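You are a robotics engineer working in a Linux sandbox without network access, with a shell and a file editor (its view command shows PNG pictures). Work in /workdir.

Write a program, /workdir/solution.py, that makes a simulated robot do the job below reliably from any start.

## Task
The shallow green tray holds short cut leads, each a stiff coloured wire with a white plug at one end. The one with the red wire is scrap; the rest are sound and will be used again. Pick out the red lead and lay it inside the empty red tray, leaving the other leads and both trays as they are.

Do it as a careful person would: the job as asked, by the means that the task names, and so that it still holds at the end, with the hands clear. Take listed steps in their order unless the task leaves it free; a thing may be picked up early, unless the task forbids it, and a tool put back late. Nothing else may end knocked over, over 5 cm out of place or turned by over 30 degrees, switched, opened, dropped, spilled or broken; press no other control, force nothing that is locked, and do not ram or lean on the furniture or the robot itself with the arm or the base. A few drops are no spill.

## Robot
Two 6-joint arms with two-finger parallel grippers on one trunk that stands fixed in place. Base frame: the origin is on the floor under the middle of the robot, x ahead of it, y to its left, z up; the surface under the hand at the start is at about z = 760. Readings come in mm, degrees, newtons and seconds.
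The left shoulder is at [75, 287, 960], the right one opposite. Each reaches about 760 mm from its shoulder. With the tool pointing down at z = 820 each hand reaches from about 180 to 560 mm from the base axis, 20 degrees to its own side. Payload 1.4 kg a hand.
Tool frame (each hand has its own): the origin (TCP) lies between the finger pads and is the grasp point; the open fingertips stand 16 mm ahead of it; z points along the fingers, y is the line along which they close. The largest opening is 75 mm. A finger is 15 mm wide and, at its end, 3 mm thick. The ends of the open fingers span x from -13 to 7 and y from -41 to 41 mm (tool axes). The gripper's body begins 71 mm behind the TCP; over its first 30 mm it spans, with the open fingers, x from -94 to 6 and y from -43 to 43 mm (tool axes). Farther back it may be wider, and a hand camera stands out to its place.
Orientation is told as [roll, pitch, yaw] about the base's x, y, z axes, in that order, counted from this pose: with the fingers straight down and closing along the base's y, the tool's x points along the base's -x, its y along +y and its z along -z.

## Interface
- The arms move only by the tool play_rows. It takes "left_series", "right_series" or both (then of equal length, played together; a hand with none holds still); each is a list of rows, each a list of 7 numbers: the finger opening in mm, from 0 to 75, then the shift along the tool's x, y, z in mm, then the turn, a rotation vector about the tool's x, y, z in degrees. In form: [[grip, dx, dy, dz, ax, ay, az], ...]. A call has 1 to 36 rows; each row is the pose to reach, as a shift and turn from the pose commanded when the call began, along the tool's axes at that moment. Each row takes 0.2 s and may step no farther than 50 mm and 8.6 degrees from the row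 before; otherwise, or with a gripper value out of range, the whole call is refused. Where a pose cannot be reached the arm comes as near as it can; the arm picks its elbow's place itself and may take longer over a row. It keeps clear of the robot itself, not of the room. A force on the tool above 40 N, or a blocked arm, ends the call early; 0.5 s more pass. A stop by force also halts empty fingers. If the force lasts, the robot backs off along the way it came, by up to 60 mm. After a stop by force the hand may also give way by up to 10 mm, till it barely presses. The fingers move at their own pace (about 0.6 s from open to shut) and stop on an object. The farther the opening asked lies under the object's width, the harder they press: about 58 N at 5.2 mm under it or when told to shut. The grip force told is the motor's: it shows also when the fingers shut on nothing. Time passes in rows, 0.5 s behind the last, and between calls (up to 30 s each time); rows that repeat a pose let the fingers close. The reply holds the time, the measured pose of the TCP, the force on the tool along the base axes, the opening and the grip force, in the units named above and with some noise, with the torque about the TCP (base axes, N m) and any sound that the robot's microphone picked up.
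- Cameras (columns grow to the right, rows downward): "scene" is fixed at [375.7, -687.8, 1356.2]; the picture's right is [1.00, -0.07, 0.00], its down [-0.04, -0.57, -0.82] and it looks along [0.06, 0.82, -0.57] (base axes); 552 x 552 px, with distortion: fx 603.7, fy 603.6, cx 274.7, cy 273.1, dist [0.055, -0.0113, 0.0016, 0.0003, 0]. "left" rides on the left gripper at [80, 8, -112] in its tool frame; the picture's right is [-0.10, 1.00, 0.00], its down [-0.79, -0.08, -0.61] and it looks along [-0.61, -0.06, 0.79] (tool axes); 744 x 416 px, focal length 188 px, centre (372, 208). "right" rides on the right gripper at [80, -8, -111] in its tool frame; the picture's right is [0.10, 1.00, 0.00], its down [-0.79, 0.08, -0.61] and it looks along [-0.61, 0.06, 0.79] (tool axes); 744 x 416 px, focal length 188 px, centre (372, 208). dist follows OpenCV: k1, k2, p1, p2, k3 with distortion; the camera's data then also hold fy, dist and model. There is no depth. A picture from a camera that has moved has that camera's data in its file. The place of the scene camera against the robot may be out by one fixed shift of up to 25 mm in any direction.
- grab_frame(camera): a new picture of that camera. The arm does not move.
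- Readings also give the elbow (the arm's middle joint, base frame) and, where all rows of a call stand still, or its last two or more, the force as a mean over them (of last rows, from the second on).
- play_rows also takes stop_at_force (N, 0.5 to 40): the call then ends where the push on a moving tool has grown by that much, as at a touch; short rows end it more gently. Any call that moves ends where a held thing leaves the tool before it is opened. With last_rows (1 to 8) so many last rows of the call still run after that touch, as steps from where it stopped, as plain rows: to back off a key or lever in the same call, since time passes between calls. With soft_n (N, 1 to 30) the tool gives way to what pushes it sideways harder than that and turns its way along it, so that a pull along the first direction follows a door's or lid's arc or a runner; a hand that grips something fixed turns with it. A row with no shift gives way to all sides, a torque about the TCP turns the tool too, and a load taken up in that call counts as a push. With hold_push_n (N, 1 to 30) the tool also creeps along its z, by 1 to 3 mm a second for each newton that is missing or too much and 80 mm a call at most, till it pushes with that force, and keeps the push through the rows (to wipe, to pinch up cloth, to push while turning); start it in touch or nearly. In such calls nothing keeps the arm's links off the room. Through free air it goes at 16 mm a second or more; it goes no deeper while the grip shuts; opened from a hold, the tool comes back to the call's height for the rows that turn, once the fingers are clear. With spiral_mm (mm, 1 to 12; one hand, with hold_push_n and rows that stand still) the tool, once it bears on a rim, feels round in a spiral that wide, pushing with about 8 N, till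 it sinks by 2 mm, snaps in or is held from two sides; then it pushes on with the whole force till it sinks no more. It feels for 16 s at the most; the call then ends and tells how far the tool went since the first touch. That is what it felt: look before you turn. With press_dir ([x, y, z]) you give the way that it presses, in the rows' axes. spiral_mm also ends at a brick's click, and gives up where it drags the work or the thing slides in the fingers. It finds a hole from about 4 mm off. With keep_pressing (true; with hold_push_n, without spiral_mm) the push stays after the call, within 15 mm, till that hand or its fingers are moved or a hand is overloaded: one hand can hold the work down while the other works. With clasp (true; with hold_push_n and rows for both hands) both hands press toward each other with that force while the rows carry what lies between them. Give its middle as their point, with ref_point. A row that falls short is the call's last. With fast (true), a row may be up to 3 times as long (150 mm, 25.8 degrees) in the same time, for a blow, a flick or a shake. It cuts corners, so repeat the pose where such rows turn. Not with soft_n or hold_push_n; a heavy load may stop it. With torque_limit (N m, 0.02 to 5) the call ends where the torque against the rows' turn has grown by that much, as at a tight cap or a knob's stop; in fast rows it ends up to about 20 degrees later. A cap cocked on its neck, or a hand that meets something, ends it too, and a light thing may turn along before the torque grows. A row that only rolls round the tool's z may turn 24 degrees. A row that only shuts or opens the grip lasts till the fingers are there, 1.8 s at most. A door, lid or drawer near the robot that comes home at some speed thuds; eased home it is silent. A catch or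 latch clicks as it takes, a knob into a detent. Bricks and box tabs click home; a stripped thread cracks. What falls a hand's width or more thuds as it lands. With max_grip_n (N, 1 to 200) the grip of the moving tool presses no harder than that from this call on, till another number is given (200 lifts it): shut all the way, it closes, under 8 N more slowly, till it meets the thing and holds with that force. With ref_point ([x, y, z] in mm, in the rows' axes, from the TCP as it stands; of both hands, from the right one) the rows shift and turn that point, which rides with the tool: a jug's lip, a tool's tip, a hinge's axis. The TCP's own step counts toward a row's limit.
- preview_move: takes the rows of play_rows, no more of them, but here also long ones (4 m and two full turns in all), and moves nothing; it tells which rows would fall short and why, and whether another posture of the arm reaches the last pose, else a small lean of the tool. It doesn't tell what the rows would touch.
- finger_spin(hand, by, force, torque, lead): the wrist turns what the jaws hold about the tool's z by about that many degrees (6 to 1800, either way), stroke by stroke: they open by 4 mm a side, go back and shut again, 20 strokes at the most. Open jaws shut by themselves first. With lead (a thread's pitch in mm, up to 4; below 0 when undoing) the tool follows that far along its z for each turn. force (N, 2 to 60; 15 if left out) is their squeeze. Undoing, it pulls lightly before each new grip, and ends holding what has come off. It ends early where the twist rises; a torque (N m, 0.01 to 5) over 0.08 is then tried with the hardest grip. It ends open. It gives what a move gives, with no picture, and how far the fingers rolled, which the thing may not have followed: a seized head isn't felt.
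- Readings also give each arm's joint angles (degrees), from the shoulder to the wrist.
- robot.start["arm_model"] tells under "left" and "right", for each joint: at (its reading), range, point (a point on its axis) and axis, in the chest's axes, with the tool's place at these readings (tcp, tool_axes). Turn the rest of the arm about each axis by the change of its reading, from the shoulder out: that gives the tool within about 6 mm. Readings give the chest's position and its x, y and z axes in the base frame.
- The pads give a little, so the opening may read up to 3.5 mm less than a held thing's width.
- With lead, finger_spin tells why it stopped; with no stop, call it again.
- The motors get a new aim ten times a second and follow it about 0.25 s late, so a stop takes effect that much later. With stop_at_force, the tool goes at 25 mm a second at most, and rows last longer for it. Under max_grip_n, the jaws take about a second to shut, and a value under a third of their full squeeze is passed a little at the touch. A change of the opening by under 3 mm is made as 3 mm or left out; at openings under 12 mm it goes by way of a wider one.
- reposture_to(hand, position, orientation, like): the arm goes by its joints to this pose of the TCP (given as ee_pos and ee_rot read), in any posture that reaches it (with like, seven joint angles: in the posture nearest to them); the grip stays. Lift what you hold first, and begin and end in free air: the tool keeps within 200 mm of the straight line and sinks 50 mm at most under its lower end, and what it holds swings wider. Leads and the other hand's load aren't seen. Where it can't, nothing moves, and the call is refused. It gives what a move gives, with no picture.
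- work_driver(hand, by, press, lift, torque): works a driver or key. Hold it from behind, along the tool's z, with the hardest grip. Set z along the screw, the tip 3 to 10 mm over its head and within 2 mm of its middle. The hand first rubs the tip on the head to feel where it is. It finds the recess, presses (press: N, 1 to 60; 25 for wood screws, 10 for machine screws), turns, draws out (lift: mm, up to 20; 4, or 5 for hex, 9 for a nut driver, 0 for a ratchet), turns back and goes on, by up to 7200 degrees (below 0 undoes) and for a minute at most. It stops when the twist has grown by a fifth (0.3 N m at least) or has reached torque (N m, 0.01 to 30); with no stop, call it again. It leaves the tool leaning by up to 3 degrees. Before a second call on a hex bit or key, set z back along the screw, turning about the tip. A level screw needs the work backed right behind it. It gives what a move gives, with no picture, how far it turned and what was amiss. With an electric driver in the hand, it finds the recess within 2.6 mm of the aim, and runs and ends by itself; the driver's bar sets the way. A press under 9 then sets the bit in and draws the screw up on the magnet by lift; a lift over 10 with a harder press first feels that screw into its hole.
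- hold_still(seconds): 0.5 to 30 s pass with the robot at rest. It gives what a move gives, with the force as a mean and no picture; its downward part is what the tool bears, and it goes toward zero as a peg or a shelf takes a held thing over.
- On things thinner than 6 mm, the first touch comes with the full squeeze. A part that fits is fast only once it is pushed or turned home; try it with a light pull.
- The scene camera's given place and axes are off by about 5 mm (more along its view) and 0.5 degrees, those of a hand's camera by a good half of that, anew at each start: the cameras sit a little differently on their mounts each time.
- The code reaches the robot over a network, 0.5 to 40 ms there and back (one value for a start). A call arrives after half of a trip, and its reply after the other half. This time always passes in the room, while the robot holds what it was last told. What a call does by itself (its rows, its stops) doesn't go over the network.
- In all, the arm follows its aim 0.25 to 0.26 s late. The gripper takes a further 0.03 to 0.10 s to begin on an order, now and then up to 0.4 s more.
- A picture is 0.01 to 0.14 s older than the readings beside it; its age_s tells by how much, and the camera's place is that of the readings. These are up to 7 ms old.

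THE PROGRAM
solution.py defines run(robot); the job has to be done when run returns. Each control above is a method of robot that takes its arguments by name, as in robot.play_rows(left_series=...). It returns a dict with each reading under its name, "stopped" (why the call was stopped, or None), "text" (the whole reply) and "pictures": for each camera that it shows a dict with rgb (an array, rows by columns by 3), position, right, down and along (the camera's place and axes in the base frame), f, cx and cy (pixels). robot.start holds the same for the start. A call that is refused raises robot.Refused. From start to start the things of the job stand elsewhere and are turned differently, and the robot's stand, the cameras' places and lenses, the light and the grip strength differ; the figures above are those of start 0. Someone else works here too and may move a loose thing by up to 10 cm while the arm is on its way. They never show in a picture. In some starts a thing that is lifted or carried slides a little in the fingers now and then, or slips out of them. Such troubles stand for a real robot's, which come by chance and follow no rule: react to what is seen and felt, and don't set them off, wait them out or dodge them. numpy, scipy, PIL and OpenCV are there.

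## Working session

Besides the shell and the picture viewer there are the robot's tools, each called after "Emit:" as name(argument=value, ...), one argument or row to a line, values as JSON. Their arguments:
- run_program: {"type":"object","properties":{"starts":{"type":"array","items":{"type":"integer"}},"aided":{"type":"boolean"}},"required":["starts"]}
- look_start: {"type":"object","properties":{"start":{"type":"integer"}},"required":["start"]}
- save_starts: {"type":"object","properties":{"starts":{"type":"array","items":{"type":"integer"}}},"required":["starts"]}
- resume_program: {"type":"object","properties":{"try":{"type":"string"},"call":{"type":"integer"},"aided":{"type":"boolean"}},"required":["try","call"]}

Start 0 reads:
time_s: 0.0
left_ee_pos: [258.8, 82.5, 1020.1]
left_ee_rot: [-0.6, 0.2, -0.2]
left_ft_force: [-0.3, 0.2, 0.7]
left_ft_torque: [0.01, 0.02, -0.02]
left_finger_gap: 74.9
left_finger_force: 0.1
left_joint angles: [41.6, 12.3, 0.0, 81.7, 85.7, 89.5, 41.4]
left_elbow: [117.1, 249.0, 1218.0]
right_ee_pos: [284.3, -172.8, 1018.7]
right_ee_rot: [0.3, 0.2, 0.1]
right_ft_force: [0.1, 0.3, -0.6]
right_ft_torque: [0.01, 0.01, -0.01]
right_finger_gap: 74.9
right_finger_force: 0.1
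right_joint angles: [25.2, 6.0, 0.0, 89.5, 84.5, 89.6, 25.1]
right_elbow: [103.0, -280.1, 1223.0]
chest position: [0.0, -0.1, 960.1]
chest axes: [[1.0, 0.0, 0.0], [0.0, 1.0, 0.0], [0.0, 0.0, 1.0]]
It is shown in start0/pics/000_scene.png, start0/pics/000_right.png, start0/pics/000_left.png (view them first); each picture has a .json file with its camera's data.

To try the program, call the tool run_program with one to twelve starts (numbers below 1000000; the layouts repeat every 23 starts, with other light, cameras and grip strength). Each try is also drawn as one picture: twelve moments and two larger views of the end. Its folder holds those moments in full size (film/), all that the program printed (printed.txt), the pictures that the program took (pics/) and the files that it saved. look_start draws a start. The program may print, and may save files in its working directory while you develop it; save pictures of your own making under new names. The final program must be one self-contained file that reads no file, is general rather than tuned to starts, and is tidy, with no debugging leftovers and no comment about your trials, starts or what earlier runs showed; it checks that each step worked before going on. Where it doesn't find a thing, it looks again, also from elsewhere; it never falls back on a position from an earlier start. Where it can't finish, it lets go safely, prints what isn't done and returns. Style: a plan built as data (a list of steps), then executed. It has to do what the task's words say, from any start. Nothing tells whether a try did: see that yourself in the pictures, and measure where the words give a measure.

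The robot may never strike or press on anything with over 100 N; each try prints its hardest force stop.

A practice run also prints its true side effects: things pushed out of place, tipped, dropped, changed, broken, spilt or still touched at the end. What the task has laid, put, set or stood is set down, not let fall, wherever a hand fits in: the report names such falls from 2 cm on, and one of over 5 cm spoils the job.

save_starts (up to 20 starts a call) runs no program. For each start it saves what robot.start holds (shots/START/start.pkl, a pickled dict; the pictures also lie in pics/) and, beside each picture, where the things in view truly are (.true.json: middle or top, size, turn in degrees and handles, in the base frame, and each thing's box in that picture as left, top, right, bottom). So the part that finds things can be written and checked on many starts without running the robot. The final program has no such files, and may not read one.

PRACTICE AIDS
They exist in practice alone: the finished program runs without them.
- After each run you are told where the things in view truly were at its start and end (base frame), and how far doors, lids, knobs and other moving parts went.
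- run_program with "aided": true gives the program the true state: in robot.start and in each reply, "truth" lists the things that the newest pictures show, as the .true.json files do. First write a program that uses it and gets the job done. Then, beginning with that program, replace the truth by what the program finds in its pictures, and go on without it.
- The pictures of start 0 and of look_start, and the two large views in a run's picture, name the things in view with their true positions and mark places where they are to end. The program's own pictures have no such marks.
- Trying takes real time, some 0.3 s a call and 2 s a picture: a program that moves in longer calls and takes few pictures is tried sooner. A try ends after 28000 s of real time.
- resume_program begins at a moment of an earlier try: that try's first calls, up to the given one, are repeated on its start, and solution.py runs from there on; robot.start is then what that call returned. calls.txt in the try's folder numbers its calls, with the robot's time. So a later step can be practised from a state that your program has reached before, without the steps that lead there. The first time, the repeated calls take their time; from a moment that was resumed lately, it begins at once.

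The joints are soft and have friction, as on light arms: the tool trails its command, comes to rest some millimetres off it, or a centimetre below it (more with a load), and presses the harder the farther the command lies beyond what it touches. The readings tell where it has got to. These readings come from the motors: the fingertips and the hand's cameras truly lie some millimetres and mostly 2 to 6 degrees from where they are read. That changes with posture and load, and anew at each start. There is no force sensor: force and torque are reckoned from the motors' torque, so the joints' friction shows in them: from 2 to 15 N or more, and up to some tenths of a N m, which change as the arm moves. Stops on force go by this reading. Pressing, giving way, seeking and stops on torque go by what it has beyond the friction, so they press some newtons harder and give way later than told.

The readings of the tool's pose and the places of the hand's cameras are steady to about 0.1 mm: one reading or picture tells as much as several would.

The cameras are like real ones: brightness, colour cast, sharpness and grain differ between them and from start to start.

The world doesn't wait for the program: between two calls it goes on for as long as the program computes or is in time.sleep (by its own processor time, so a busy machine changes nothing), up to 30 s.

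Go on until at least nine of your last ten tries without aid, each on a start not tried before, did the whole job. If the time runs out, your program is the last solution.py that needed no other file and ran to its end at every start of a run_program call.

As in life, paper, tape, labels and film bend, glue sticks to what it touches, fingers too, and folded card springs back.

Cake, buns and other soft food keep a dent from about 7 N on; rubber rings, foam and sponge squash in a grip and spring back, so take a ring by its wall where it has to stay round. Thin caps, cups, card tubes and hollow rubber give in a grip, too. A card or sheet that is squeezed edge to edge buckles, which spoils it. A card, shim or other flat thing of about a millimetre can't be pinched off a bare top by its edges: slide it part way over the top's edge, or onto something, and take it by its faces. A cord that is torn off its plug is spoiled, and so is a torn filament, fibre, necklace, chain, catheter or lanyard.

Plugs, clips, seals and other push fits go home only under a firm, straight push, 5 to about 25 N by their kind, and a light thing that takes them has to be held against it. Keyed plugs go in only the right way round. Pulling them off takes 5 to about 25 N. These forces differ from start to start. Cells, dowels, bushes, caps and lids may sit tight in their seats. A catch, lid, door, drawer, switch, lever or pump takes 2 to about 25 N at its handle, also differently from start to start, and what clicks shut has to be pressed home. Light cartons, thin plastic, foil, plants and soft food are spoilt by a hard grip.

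```bash
cd /workdir; ls -laR . | head -50; cat start0/pics/*.json; nproc; python3 -c "import numpy, scipy, cv2; print(numpy.__version__, scipy.__version__, cv2.__version__)"; pip list 2>/dev/null
```

```text
.:
total 16
drwxr-xr-x  4 agent agent 4096 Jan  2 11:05 .
drwxr-xr-x 22 root  root  4096 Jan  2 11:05 ..
drwxr-xr-x  2 agent agent 4096 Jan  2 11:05 pics
drwxr-xr-x  3 agent agent 4096 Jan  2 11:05 start0

./pics:
total 8
drwxr-xr-x 2 agent agent 4096 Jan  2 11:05 .
drwxr-xr-x 4 agent agent 4096 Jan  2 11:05 ..

./start0:
total 12
drwxr-xr-x 3 agent agent 4096 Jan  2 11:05 .
drwxr-xr-x 4 agent agent 4096 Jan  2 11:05 ..
drwxr-xr-x 2 agent agent 4096 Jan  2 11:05 pics

./start0/pics:
total 1192
drwxr-xr-x 2 agent agent   4096 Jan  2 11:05 .
drwxr-xr-x 3 agent agent   4096 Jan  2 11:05 ..
-rw-r--r-- 1 agent agent    195 Jan  1  1970 000_left.json
-rw-r--r-- 1 agent agent 407360 Jan  1  1970 000_left.png
-rw-r--r-- 1 agent agent    196 Jan  1  1970 000_right.json
-rw-r--r-- 1 agent agent 419178 Jan  1  1970 000_right.png
-rw-r--r-- 1 agent agent    272 Jan  1  1970 000_scene.json
-rw-r--r-- 1 agent agent 367493 Jan  1  1970 000_scene.png
{"position": [179.1, 91.5, 1132.7], "right": [0.1006, 0.9949, -0.0098], "down": [0.788, -0.0736, 0.6113], "along": [0.6075, -0.0692, -0.7914], "f": 188.2, "cx": 372.0, "cy": 208.0, "age_s": 0.02}{"position": [205.8, -182.8, 1129.8], "right": [-0.0988, 0.9951, 0.0057], "down": [0.7881, 0.0748, 0.611], "along": [0.6075, 0.0648, -0.7917], "f": 188.2, "cx": 372.0, "cy": 208.0, "age_s": 0.054}{"position": [375.7, -687.8, 1356.2], "right": [0.9975, -0.071, 0.0], "down": [-0.0405, -0.5681, -0.822], "along": [0.0584, 0.8199, -0.5695], "f": 603.7, "cx": 274.7, "cy": 273.1, "fy": 603.6, "dist": [0.055, -0.0113, 0.0016, 0.0003, 0], "model": "radial",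 "age_s": 0.026}2
2.3.5 1.16.1 4.12.0
```

View /workdir/start0/pics/000_scene.png

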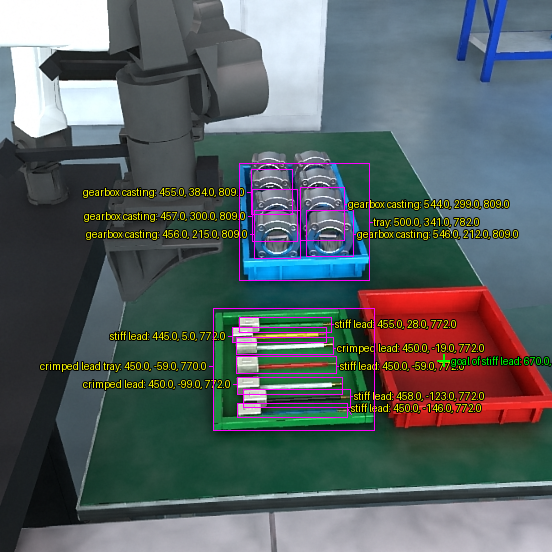

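View /workdir/start0/pics/000_right.png

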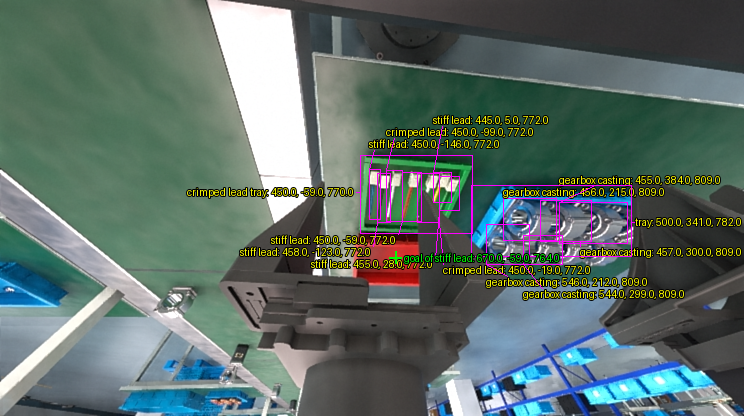

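View /workdir/start0/pics/000_left.png

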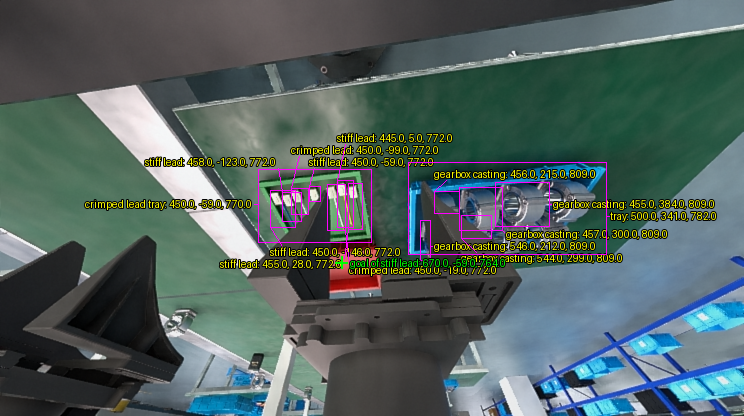

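Emit:
save_starts(
  starts=[0,1,2,3,4,5,6,7,8,9,10,11,12,13,14,15,16,17,18,19],
)

```text
shots/0: start.pkl, pics/000_scene.true.json, pics/000_right.true.json, pics/000_left.true.json
shots/1: start.pkl, pics/000_scene.true.json, pics/000_right.true.json, pics/000_left.true.json
shots/2: start.pkl, pics/000_scene.true.json, pics/000_right.true.json, pics/000_left.true.json
shots/3: start.pkl, pics/000_scene.true.json, pics/000_right.true.json, pics/000_left.true.json
shots/4: start.pkl, pics/000_scene.true.json, pics/000_right.true.json, pics/000_left.true.json
shots/5: start.pkl, pics/000_scene.true.json, pics/000_right.true.json, pics/000_left.true.json
shots/6: start.pkl, pics/000_scene.true.json, pics/000_right.true.json, pics/000_left.true.json
shots/7: start.pkl, pics/000_scene.true.json, pics/000_right.true.json, pics/000_left.true.json
shots/8: start.pkl, pics/000_scene.true.json, pics/000_right.true.json, pics/000_left.true.json
shots/9: start.pkl, pics/000_scene.true.json, pics/000_right.true.json, pics/000_left.true.json
shots/10: start.pkl, pics/000_scene.true.json, pics/000_right.true.json, pics/000_left.true.json
shots/11: start.pkl, pics/000_scene.true.json, pics/000_right.true.json, pics/000_left.true.json
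shots/12: start.pkl, pics/000_scene.true.json, pics/000_right.true.json, pics/000_left.true.json
shots/13: start.pkl, pics/000_scene.true.json, pics/000_right.true.json, pics/000_left.true.json
shots/14: start.pkl, pics/000_scene.true.json, pics/000_right.true.json, pics/000_left.true.json
shots/15: start.pkl, pics/000_scene.true.json, pics/000_right.true.json, pics/000_left.true.json
shots/16: start.pkl, pics/000_scene.true.json, pics/000_right.true.json, pics/000_left.true.json
shots/17: start.pkl, pics/000_scene.true.json, pics/000_right.true.json, pics/000_left.true.json
shots/18: start.pkl, pics/000_scene.true.json, pics/000_right.true.json, pics/000_left.true.json
shots/19: start.pkl, pics/000_scene.true.json, pics/000_right.true.json, pics/000_left.true.json
```

Emit:
save_starts(
  starts=[20,21,22,23,24,25,26,27,28,29,30,31,32,33,34,35,36,37,38,39],
)

```text
shots/20: start.pkl, pics/000_scene.true.json, pics/000_right.true.json, pics/000_left.true.json
shots/21: start.pkl, pics/000_scene.true.json, pics/000_right.true.json, pics/000_left.true.json
shots/22: start.pkl, pics/000_scene.true.json, pics/000_right.true.json, pics/000_left.true.json
shots/23: start.pkl, pics/000_scene.true.json, pics/000_right.true.json, pics/000_left.true.json
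shots/24: start.pkl, pics/000_scene.true.json, pics/000_right.true.json, pics/000_left.true.json
shots/25: start.pkl, pics/000_scene.true.json, pics/000_right.true.json, pics/000_left.true.json
shots/26: start.pkl, pics/000_scene.true.json, pics/000_right.true.json, pics/000_left.true.json
shots/27: start.pkl, pics/000_scene.true.json, pics/000_right.true.json, pics/000_left.true.json
shots/28: start.pkl, pics/000_scene.true.json, pics/000_right.true.json, pics/000_left.true.json
shots/29: start.pkl, pics/000_scene.true.json, pics/000_right.true.json, pics/000_left.true.json
shots/30: start.pkl, pics/000_scene.true.json, pics/000_right.true.json, pics/000_left.true.json
shots/31: start.pkl, pics/000_scene.true.json, pics/000_right.true.json, pics/000_left.true.json
shots/32: start.pkl, pics/000_scene.true.json, pics/000_right.true.json, pics/000_left.true.json
shots/33: start.pkl, pics/000_scene.true.json, pics/000_right.true.json, pics/000_left.true.json
shots/34: start.pkl, pics/000_scene.true.json, pics/000_right.true.json, pics/000_left.true.json
shots/35: start.pkl, pics/000_scene.true.json, pics/000_right.true.json, pics/000_left.true.json
shots/36: start.pkl, pics/000_scene.true.json, pics/000_right.true.json, pics/000_left.true.json
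shots/37: start.pkl, pics/000_scene.true.json, pics/000_right.true.json, pics/000_left.true.json
shots/38: start.pkl, pics/000_scene.true.json, pics/000_right.true.json, pics/000_left.true.json
shots/39: start.pkl, pics/000_scene.true.json, pics/000_right.true.json, pics/000_left.true.json
```

```bash
cd /workdir; ls shots/0 shots/0/pics; cat shots/0/pics/000_scene.true.json; python3 -c "
import pickle
d=pickle.load(open('shots/0/start.pkl','rb'))
for k,v in d.items():
    if k=='pictures':
        for c,p in v.items(): print(c,{a:(b if a!='rgb' else b.shape) for a,b in p.items()})
    else: print(k,repr(v))
"
```

```text
shots/0:
pics
start.pkl

shots/0/pics:
000_left.json
000_left.png
000_left.true.json
000_right.json
000_right.png
000_right.true.json
000_scene.json
000_scene.png
000_scene.true.json
{"time_s": 0.0, "things": [{"name": "stiff lead", "centre": [450.0, -59.0, 772.0], "size": [140.0, 18.0, 16.0], "yaw": 0.0, "tilt": 0, "foot_top_z": [764.0, 780.0], "box": [236, 356, 336, 373]}, {"name": "red reject tray", "top": [670.0, -59.0, 764.0], "size": [216.0, 176.0], "yaw": 90.0}, {"name": "stiff lead", "centre": [450.0, -146.0, 772.0], "size": [140.0, 18.0, 16.0], "yaw": 0.0, "tilt": 0, "foot_top_z": [764.0, 780.0], "box": [237, 403, 347, 417]}, {"name": "stiff lead", "centre": [458.0, -123.0, 772.0], "size": [140.0, 18.0, 16.0], "yaw": 0.0, "tilt": 0, "foot_top_z": [764.0, 780.0], "box": [243, 389, 350, 407]}, {"name": "crimped lead", "centre": [450.0, -99.0, 772.0], "size": [140.0, 18.0, 16.0], "yaw": 0.0, "tilt": 0, "foot_top_z": [764.0, 780.0], "box": [237, 377, 342, 394]}, {"name": "stiff lead", "centre": [455.0, 28.0, 772.0], "size": [140.0, 18.0, 16.0], "yaw": 0.0, "tilt": 0, "foot_top_z": [764.0, 780.0], "box": [239, 317, 331, 332]}, {"name": "stiff lead",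 "centre": [445.0, 5.0, 772.0], "size": [140.0, 18.0, 16.0], "yaw": 0.0, "tilt": 0, "foot_top_z": [764.0, 780.0], "box": [232, 327, 326, 342]}, {"name": "crimped lead", "centre": [450.0, -19.0, 772.0], "size": [140.0, 18.0, 16.0], "yaw": 0.0, "tilt": 0, "foot_top_z": [764.0, 780.0], "box": [236, 337, 333, 354]}, {"name": "gearbox casting", "centre": [456.0, 215.0, 809.0], "size": [50.0, 80.0, 90.0], "yaw": 87.0, "tilt": 0, "foot_top_z": [764.0, 854.0], "box": [254, 210, 300, 258]}, {"name": "crimped lead tray", "centre": [450.0, -59.0, 770.0], "size": [200.0, 220.0, 20.0], "yaw": 0.0, "tilt": 0, "foot_top_z": [760.0, 780.0], "box": [213, 308, 374, 430]}, {"name": "gearbox casting", "centre": [457.0, 300.0, 809.0], "size": [50.0, 80.0, 90.0], "yaw": 93.0, "tilt": 0, "foot_top_z": [764.0, 854.0], "box": [252, 189, 297, 241]}, {"name": "gearbox casting", "centre": [546.0, 212.0, 809.0], "size": [50.0, 80.0, 90.0], "yaw": 84.0, "tilt": 0, "foot_top_z": [764.0, 854.0], "box": [306, 210, 353, 256]}, {"name": "gearbox casting", "centre": [544.0, 299.0, 809.0], "size": [50.0, 80.0, 90.0], "yaw": 85.0, "tilt": 0, "foot_top_z": [764.0, 854.0], "box": [300, 187, 344, 240]}, {"name": "gearbox casting", "centre": [455.0, 384.0, 809.0], "size": [50.0, 80.0, 90.0], "yaw": 86.0, "tilt": 0, "foot_top_z": [764.0, 854.0], "box": [251, 169, 292, 214]}, {"name": "tray", "centre": [500.0, 341.0, 782.0], "size": [380.0, 210.0, 45.0], "yaw": 90.0, "tilt": 0, "foot_top_z": [760.0, 805.0], "box": [239, 163, 369, 280]}]}stopped None
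text 'time_s: 0.0\nleft_ee_pos: [258.8, 82.5, 1020.1]\nleft_ee_rot: [-0.6, 0.2, -0.2]\nleft_ft_force: [-0.3, 0.2, 0.7]\nleft_ft_torque: [0.01, 0.02, -0.02]\nleft_finger_gap: 74.9\nleft_finger_force: 0.1\nleft_joint angles: [41.6, 12.3, 0.0, 81.7, 85.7, 89.5, 41.4]\nleft_elbow: [117.1, 249.0, 1218.0]\nright_ee_pos: [284.3, -172.8, 1018.7]\nright_ee_rot: [0.3, 0.2, 0.1]\nright_ft_force: [0.1, 0.3, -0.6]\nright_ft_torque: [0.01, 0.01, -0.01]\nright_finger_gap: 74.9\nright_finger_force: 0.1\nright_joint angles: [25.2, 6.0, 0.0, 89.5, 84.5, 89.6, 25.1]\nright_elbow: [103.0, -280.1, 1223.0]\nchest position: [0.0, -0.1, 960.1]\nchest axes: [[1.0, 0.0, 0.0], [0.0, 1.0, 0.0], [0.0, 0.0, 1.0]]'
time_s 0.0
left_ee_pos [258.8, 82.5, 1020.1]
left_ee_rot [-0.6, 0.2, -0.2]
left_ft_force [-0.3, 0.2, 0.7]
left_ft_torque [0.01, 0.02, -0.02]
left_finger_gap 74.9
left_finger_force 0.1
left_joint angles [41.6, 12.3, 0.0, 81.7, 85.7, 89.5, 41.4]
left_elbow [117.1, 249.0, 1218.0]
right_ee_pos [284.3, -172.8, 1018.7]
right_ee_rot [0.3, 0.2, 0.1]
right_ft_force [0.1, 0.3, -0.6]
right_ft_torque [0.01, 0.01, -0.01]
right_finger_gap 74.9
right_finger_force 0.1
right_joint angles [25.2, 6.0, 0.0, 89.5, 84.5, 89.6, 25.1]
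right_elbow [103.0, -280.1, 1223.0]
chest position [0.0, -0.1, 960.1]
chest axes [[1.0, 0.0, 0.0], [0.0, 1.0, 0.0], [0.0, 0.0, 1.0]]
scene {'position': array([ 375.7, -687.8, 1356.2]), 'right': array([ 0.9975, -0.071 ,  0.    ]), 'down': array([-0.0405, -0.5681, -0.822 ]), 'along': array([ 0.0584,  0.8199, -0.5695]), 'f': 603.7, 'cx': 274.7, 'cy': 273.1, 'fy': 603.6, 'dist': array([ 0.055 , -0.0113,  0.0016,  0.0003,  0.    ]), 'model': 'radial', 'age_s': 0.026, 'rgb': (552, 552, 3)}
right {'position': array([ 205.8, -182.8, 1129.8]), 'right': array([-0.0988,  0.9951,  0.0057]), 'down': array([0.7881, 0.0748, 0.611 ]), 'along': array([ 0.6075,  0.0648, -0.7917]), 'f': 188.2, 'cx': 372.0, 'cy': 208.0, 'age_s': 0.054, 'rgb': (416, 744, 3)}
left {'position': array([ 179.1,   91.5, 1132.7]), 'right': array([ 0.1006,  0.9949, -0.0098]), 'down': array([ 0.788 , -0.0736,  0.6113]), 'along': array([ 0.6075, -0.0692, -0.7914]), 'f': 188.2, 'cx': 372.0, 'cy': 208.0, 'age_s': 0.02, 'rgb': (416, 744, 3)}
arm_model {'left': {'at': [41.61, 12.34, 0.0, 81.75, 85.68, 89.47, 41.43], 'range': [[-148.0, 173.0], [-88.0, 118.0], [0.0, 0.0], [2.0, 175.0], [-88.0, 88.0], [2.0, 178.0], [-118.0, 118.0]], 'point': [[60.0, 300.0, -40.9], [74.9, 286.7, 0.0], [74.9, 286.7, 0.0], [117.1, 249.2, 257.9], [303.0, 84.1, 300.3], [332.8, 57.7, 226.5], [303.1, 83.6, 191.0]], 'axis': [[0.0, 0.0, -1.0], [0.6641, 0.7476, 0.0], [0.0, 0.0, 0.0], [0.6641, 0.7476, 0.0], [0.6641, 0.7476, 0.0], [0.7476, -0.6641, 0.0042], [0.003, 0.0097, 0.9999]], 'slides': [False, False, False, False, False, False, False], 'tcp': [258.7, 82.4, 60.2], 'tool_axes': [[-1.0, 0.0032, 0.003], [0.0032, 0.9999, -0.0097], [-0.003, -0.0097, -0.9999]]}, 'right': {'at': [25.17, 6.02, 0.0, 89.47, 84.54, 89.61, 25.11], 'range': [[-148.0, 173.0],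 [-88.0, 118.0], [0.0, 0.0], [2.0, 175.0], [-88.0, 88.0], [2.0, 178.0], [-118.0, 118.0]], 'point': [[60.0, -300.0, -40.9], [78.1, -291.5, 0.0], [78.1, -291.5, 0.0], [103.1, -279.7, 262.5], [329.1, -173.5, 298.8], [364.8, -156.8, 224.8], [328.9, -173.4, 189.5]], 'axis': [[0.0, 0.0, 1.0], [-0.4253, 0.9051, 0.0], [0.0, 0.0, 0.0], [-0.4253, 0.9051, 0.0], [-0.4253, 0.9051, 0.0], [-0.9051, -0.4253, 0.0004], [-0.0033, 0.006, -1.0]], 'slides': [False, False, False, False, False, False, False], 'tcp': [284.5, -172.6, 58.7], 'tool_axes': [[-1.0, -0.001, 0.0033], [-0.001, 1.0, 0.006], [-0.0033, 0.006, -1.0]]}}
```

```bash
cd /workdir; mkdir -p dev; python3 -c "
import pickle, numpy as np
from PIL import Image, ImageDraw
for part,rng in enumerate([range(0,12),range(12,24)]):
    W=Image.new('RGB',(552*4,552*3))
    for i,s in enumerate(rng):
        d=pickle.load(open(f'shots/{s}/start.pkl','rb'))
        im=Image.fromarray(d['pictures']['scene']['rgb'])
        ImageDraw.Draw(im).text((5,5),str(s),fill=(255,255,0))
        W.paste(im,(552*(i%4),552*(i//4)))
    W.save(f'dev/sheet{part}.png')
"
```

```text
(no output)
```

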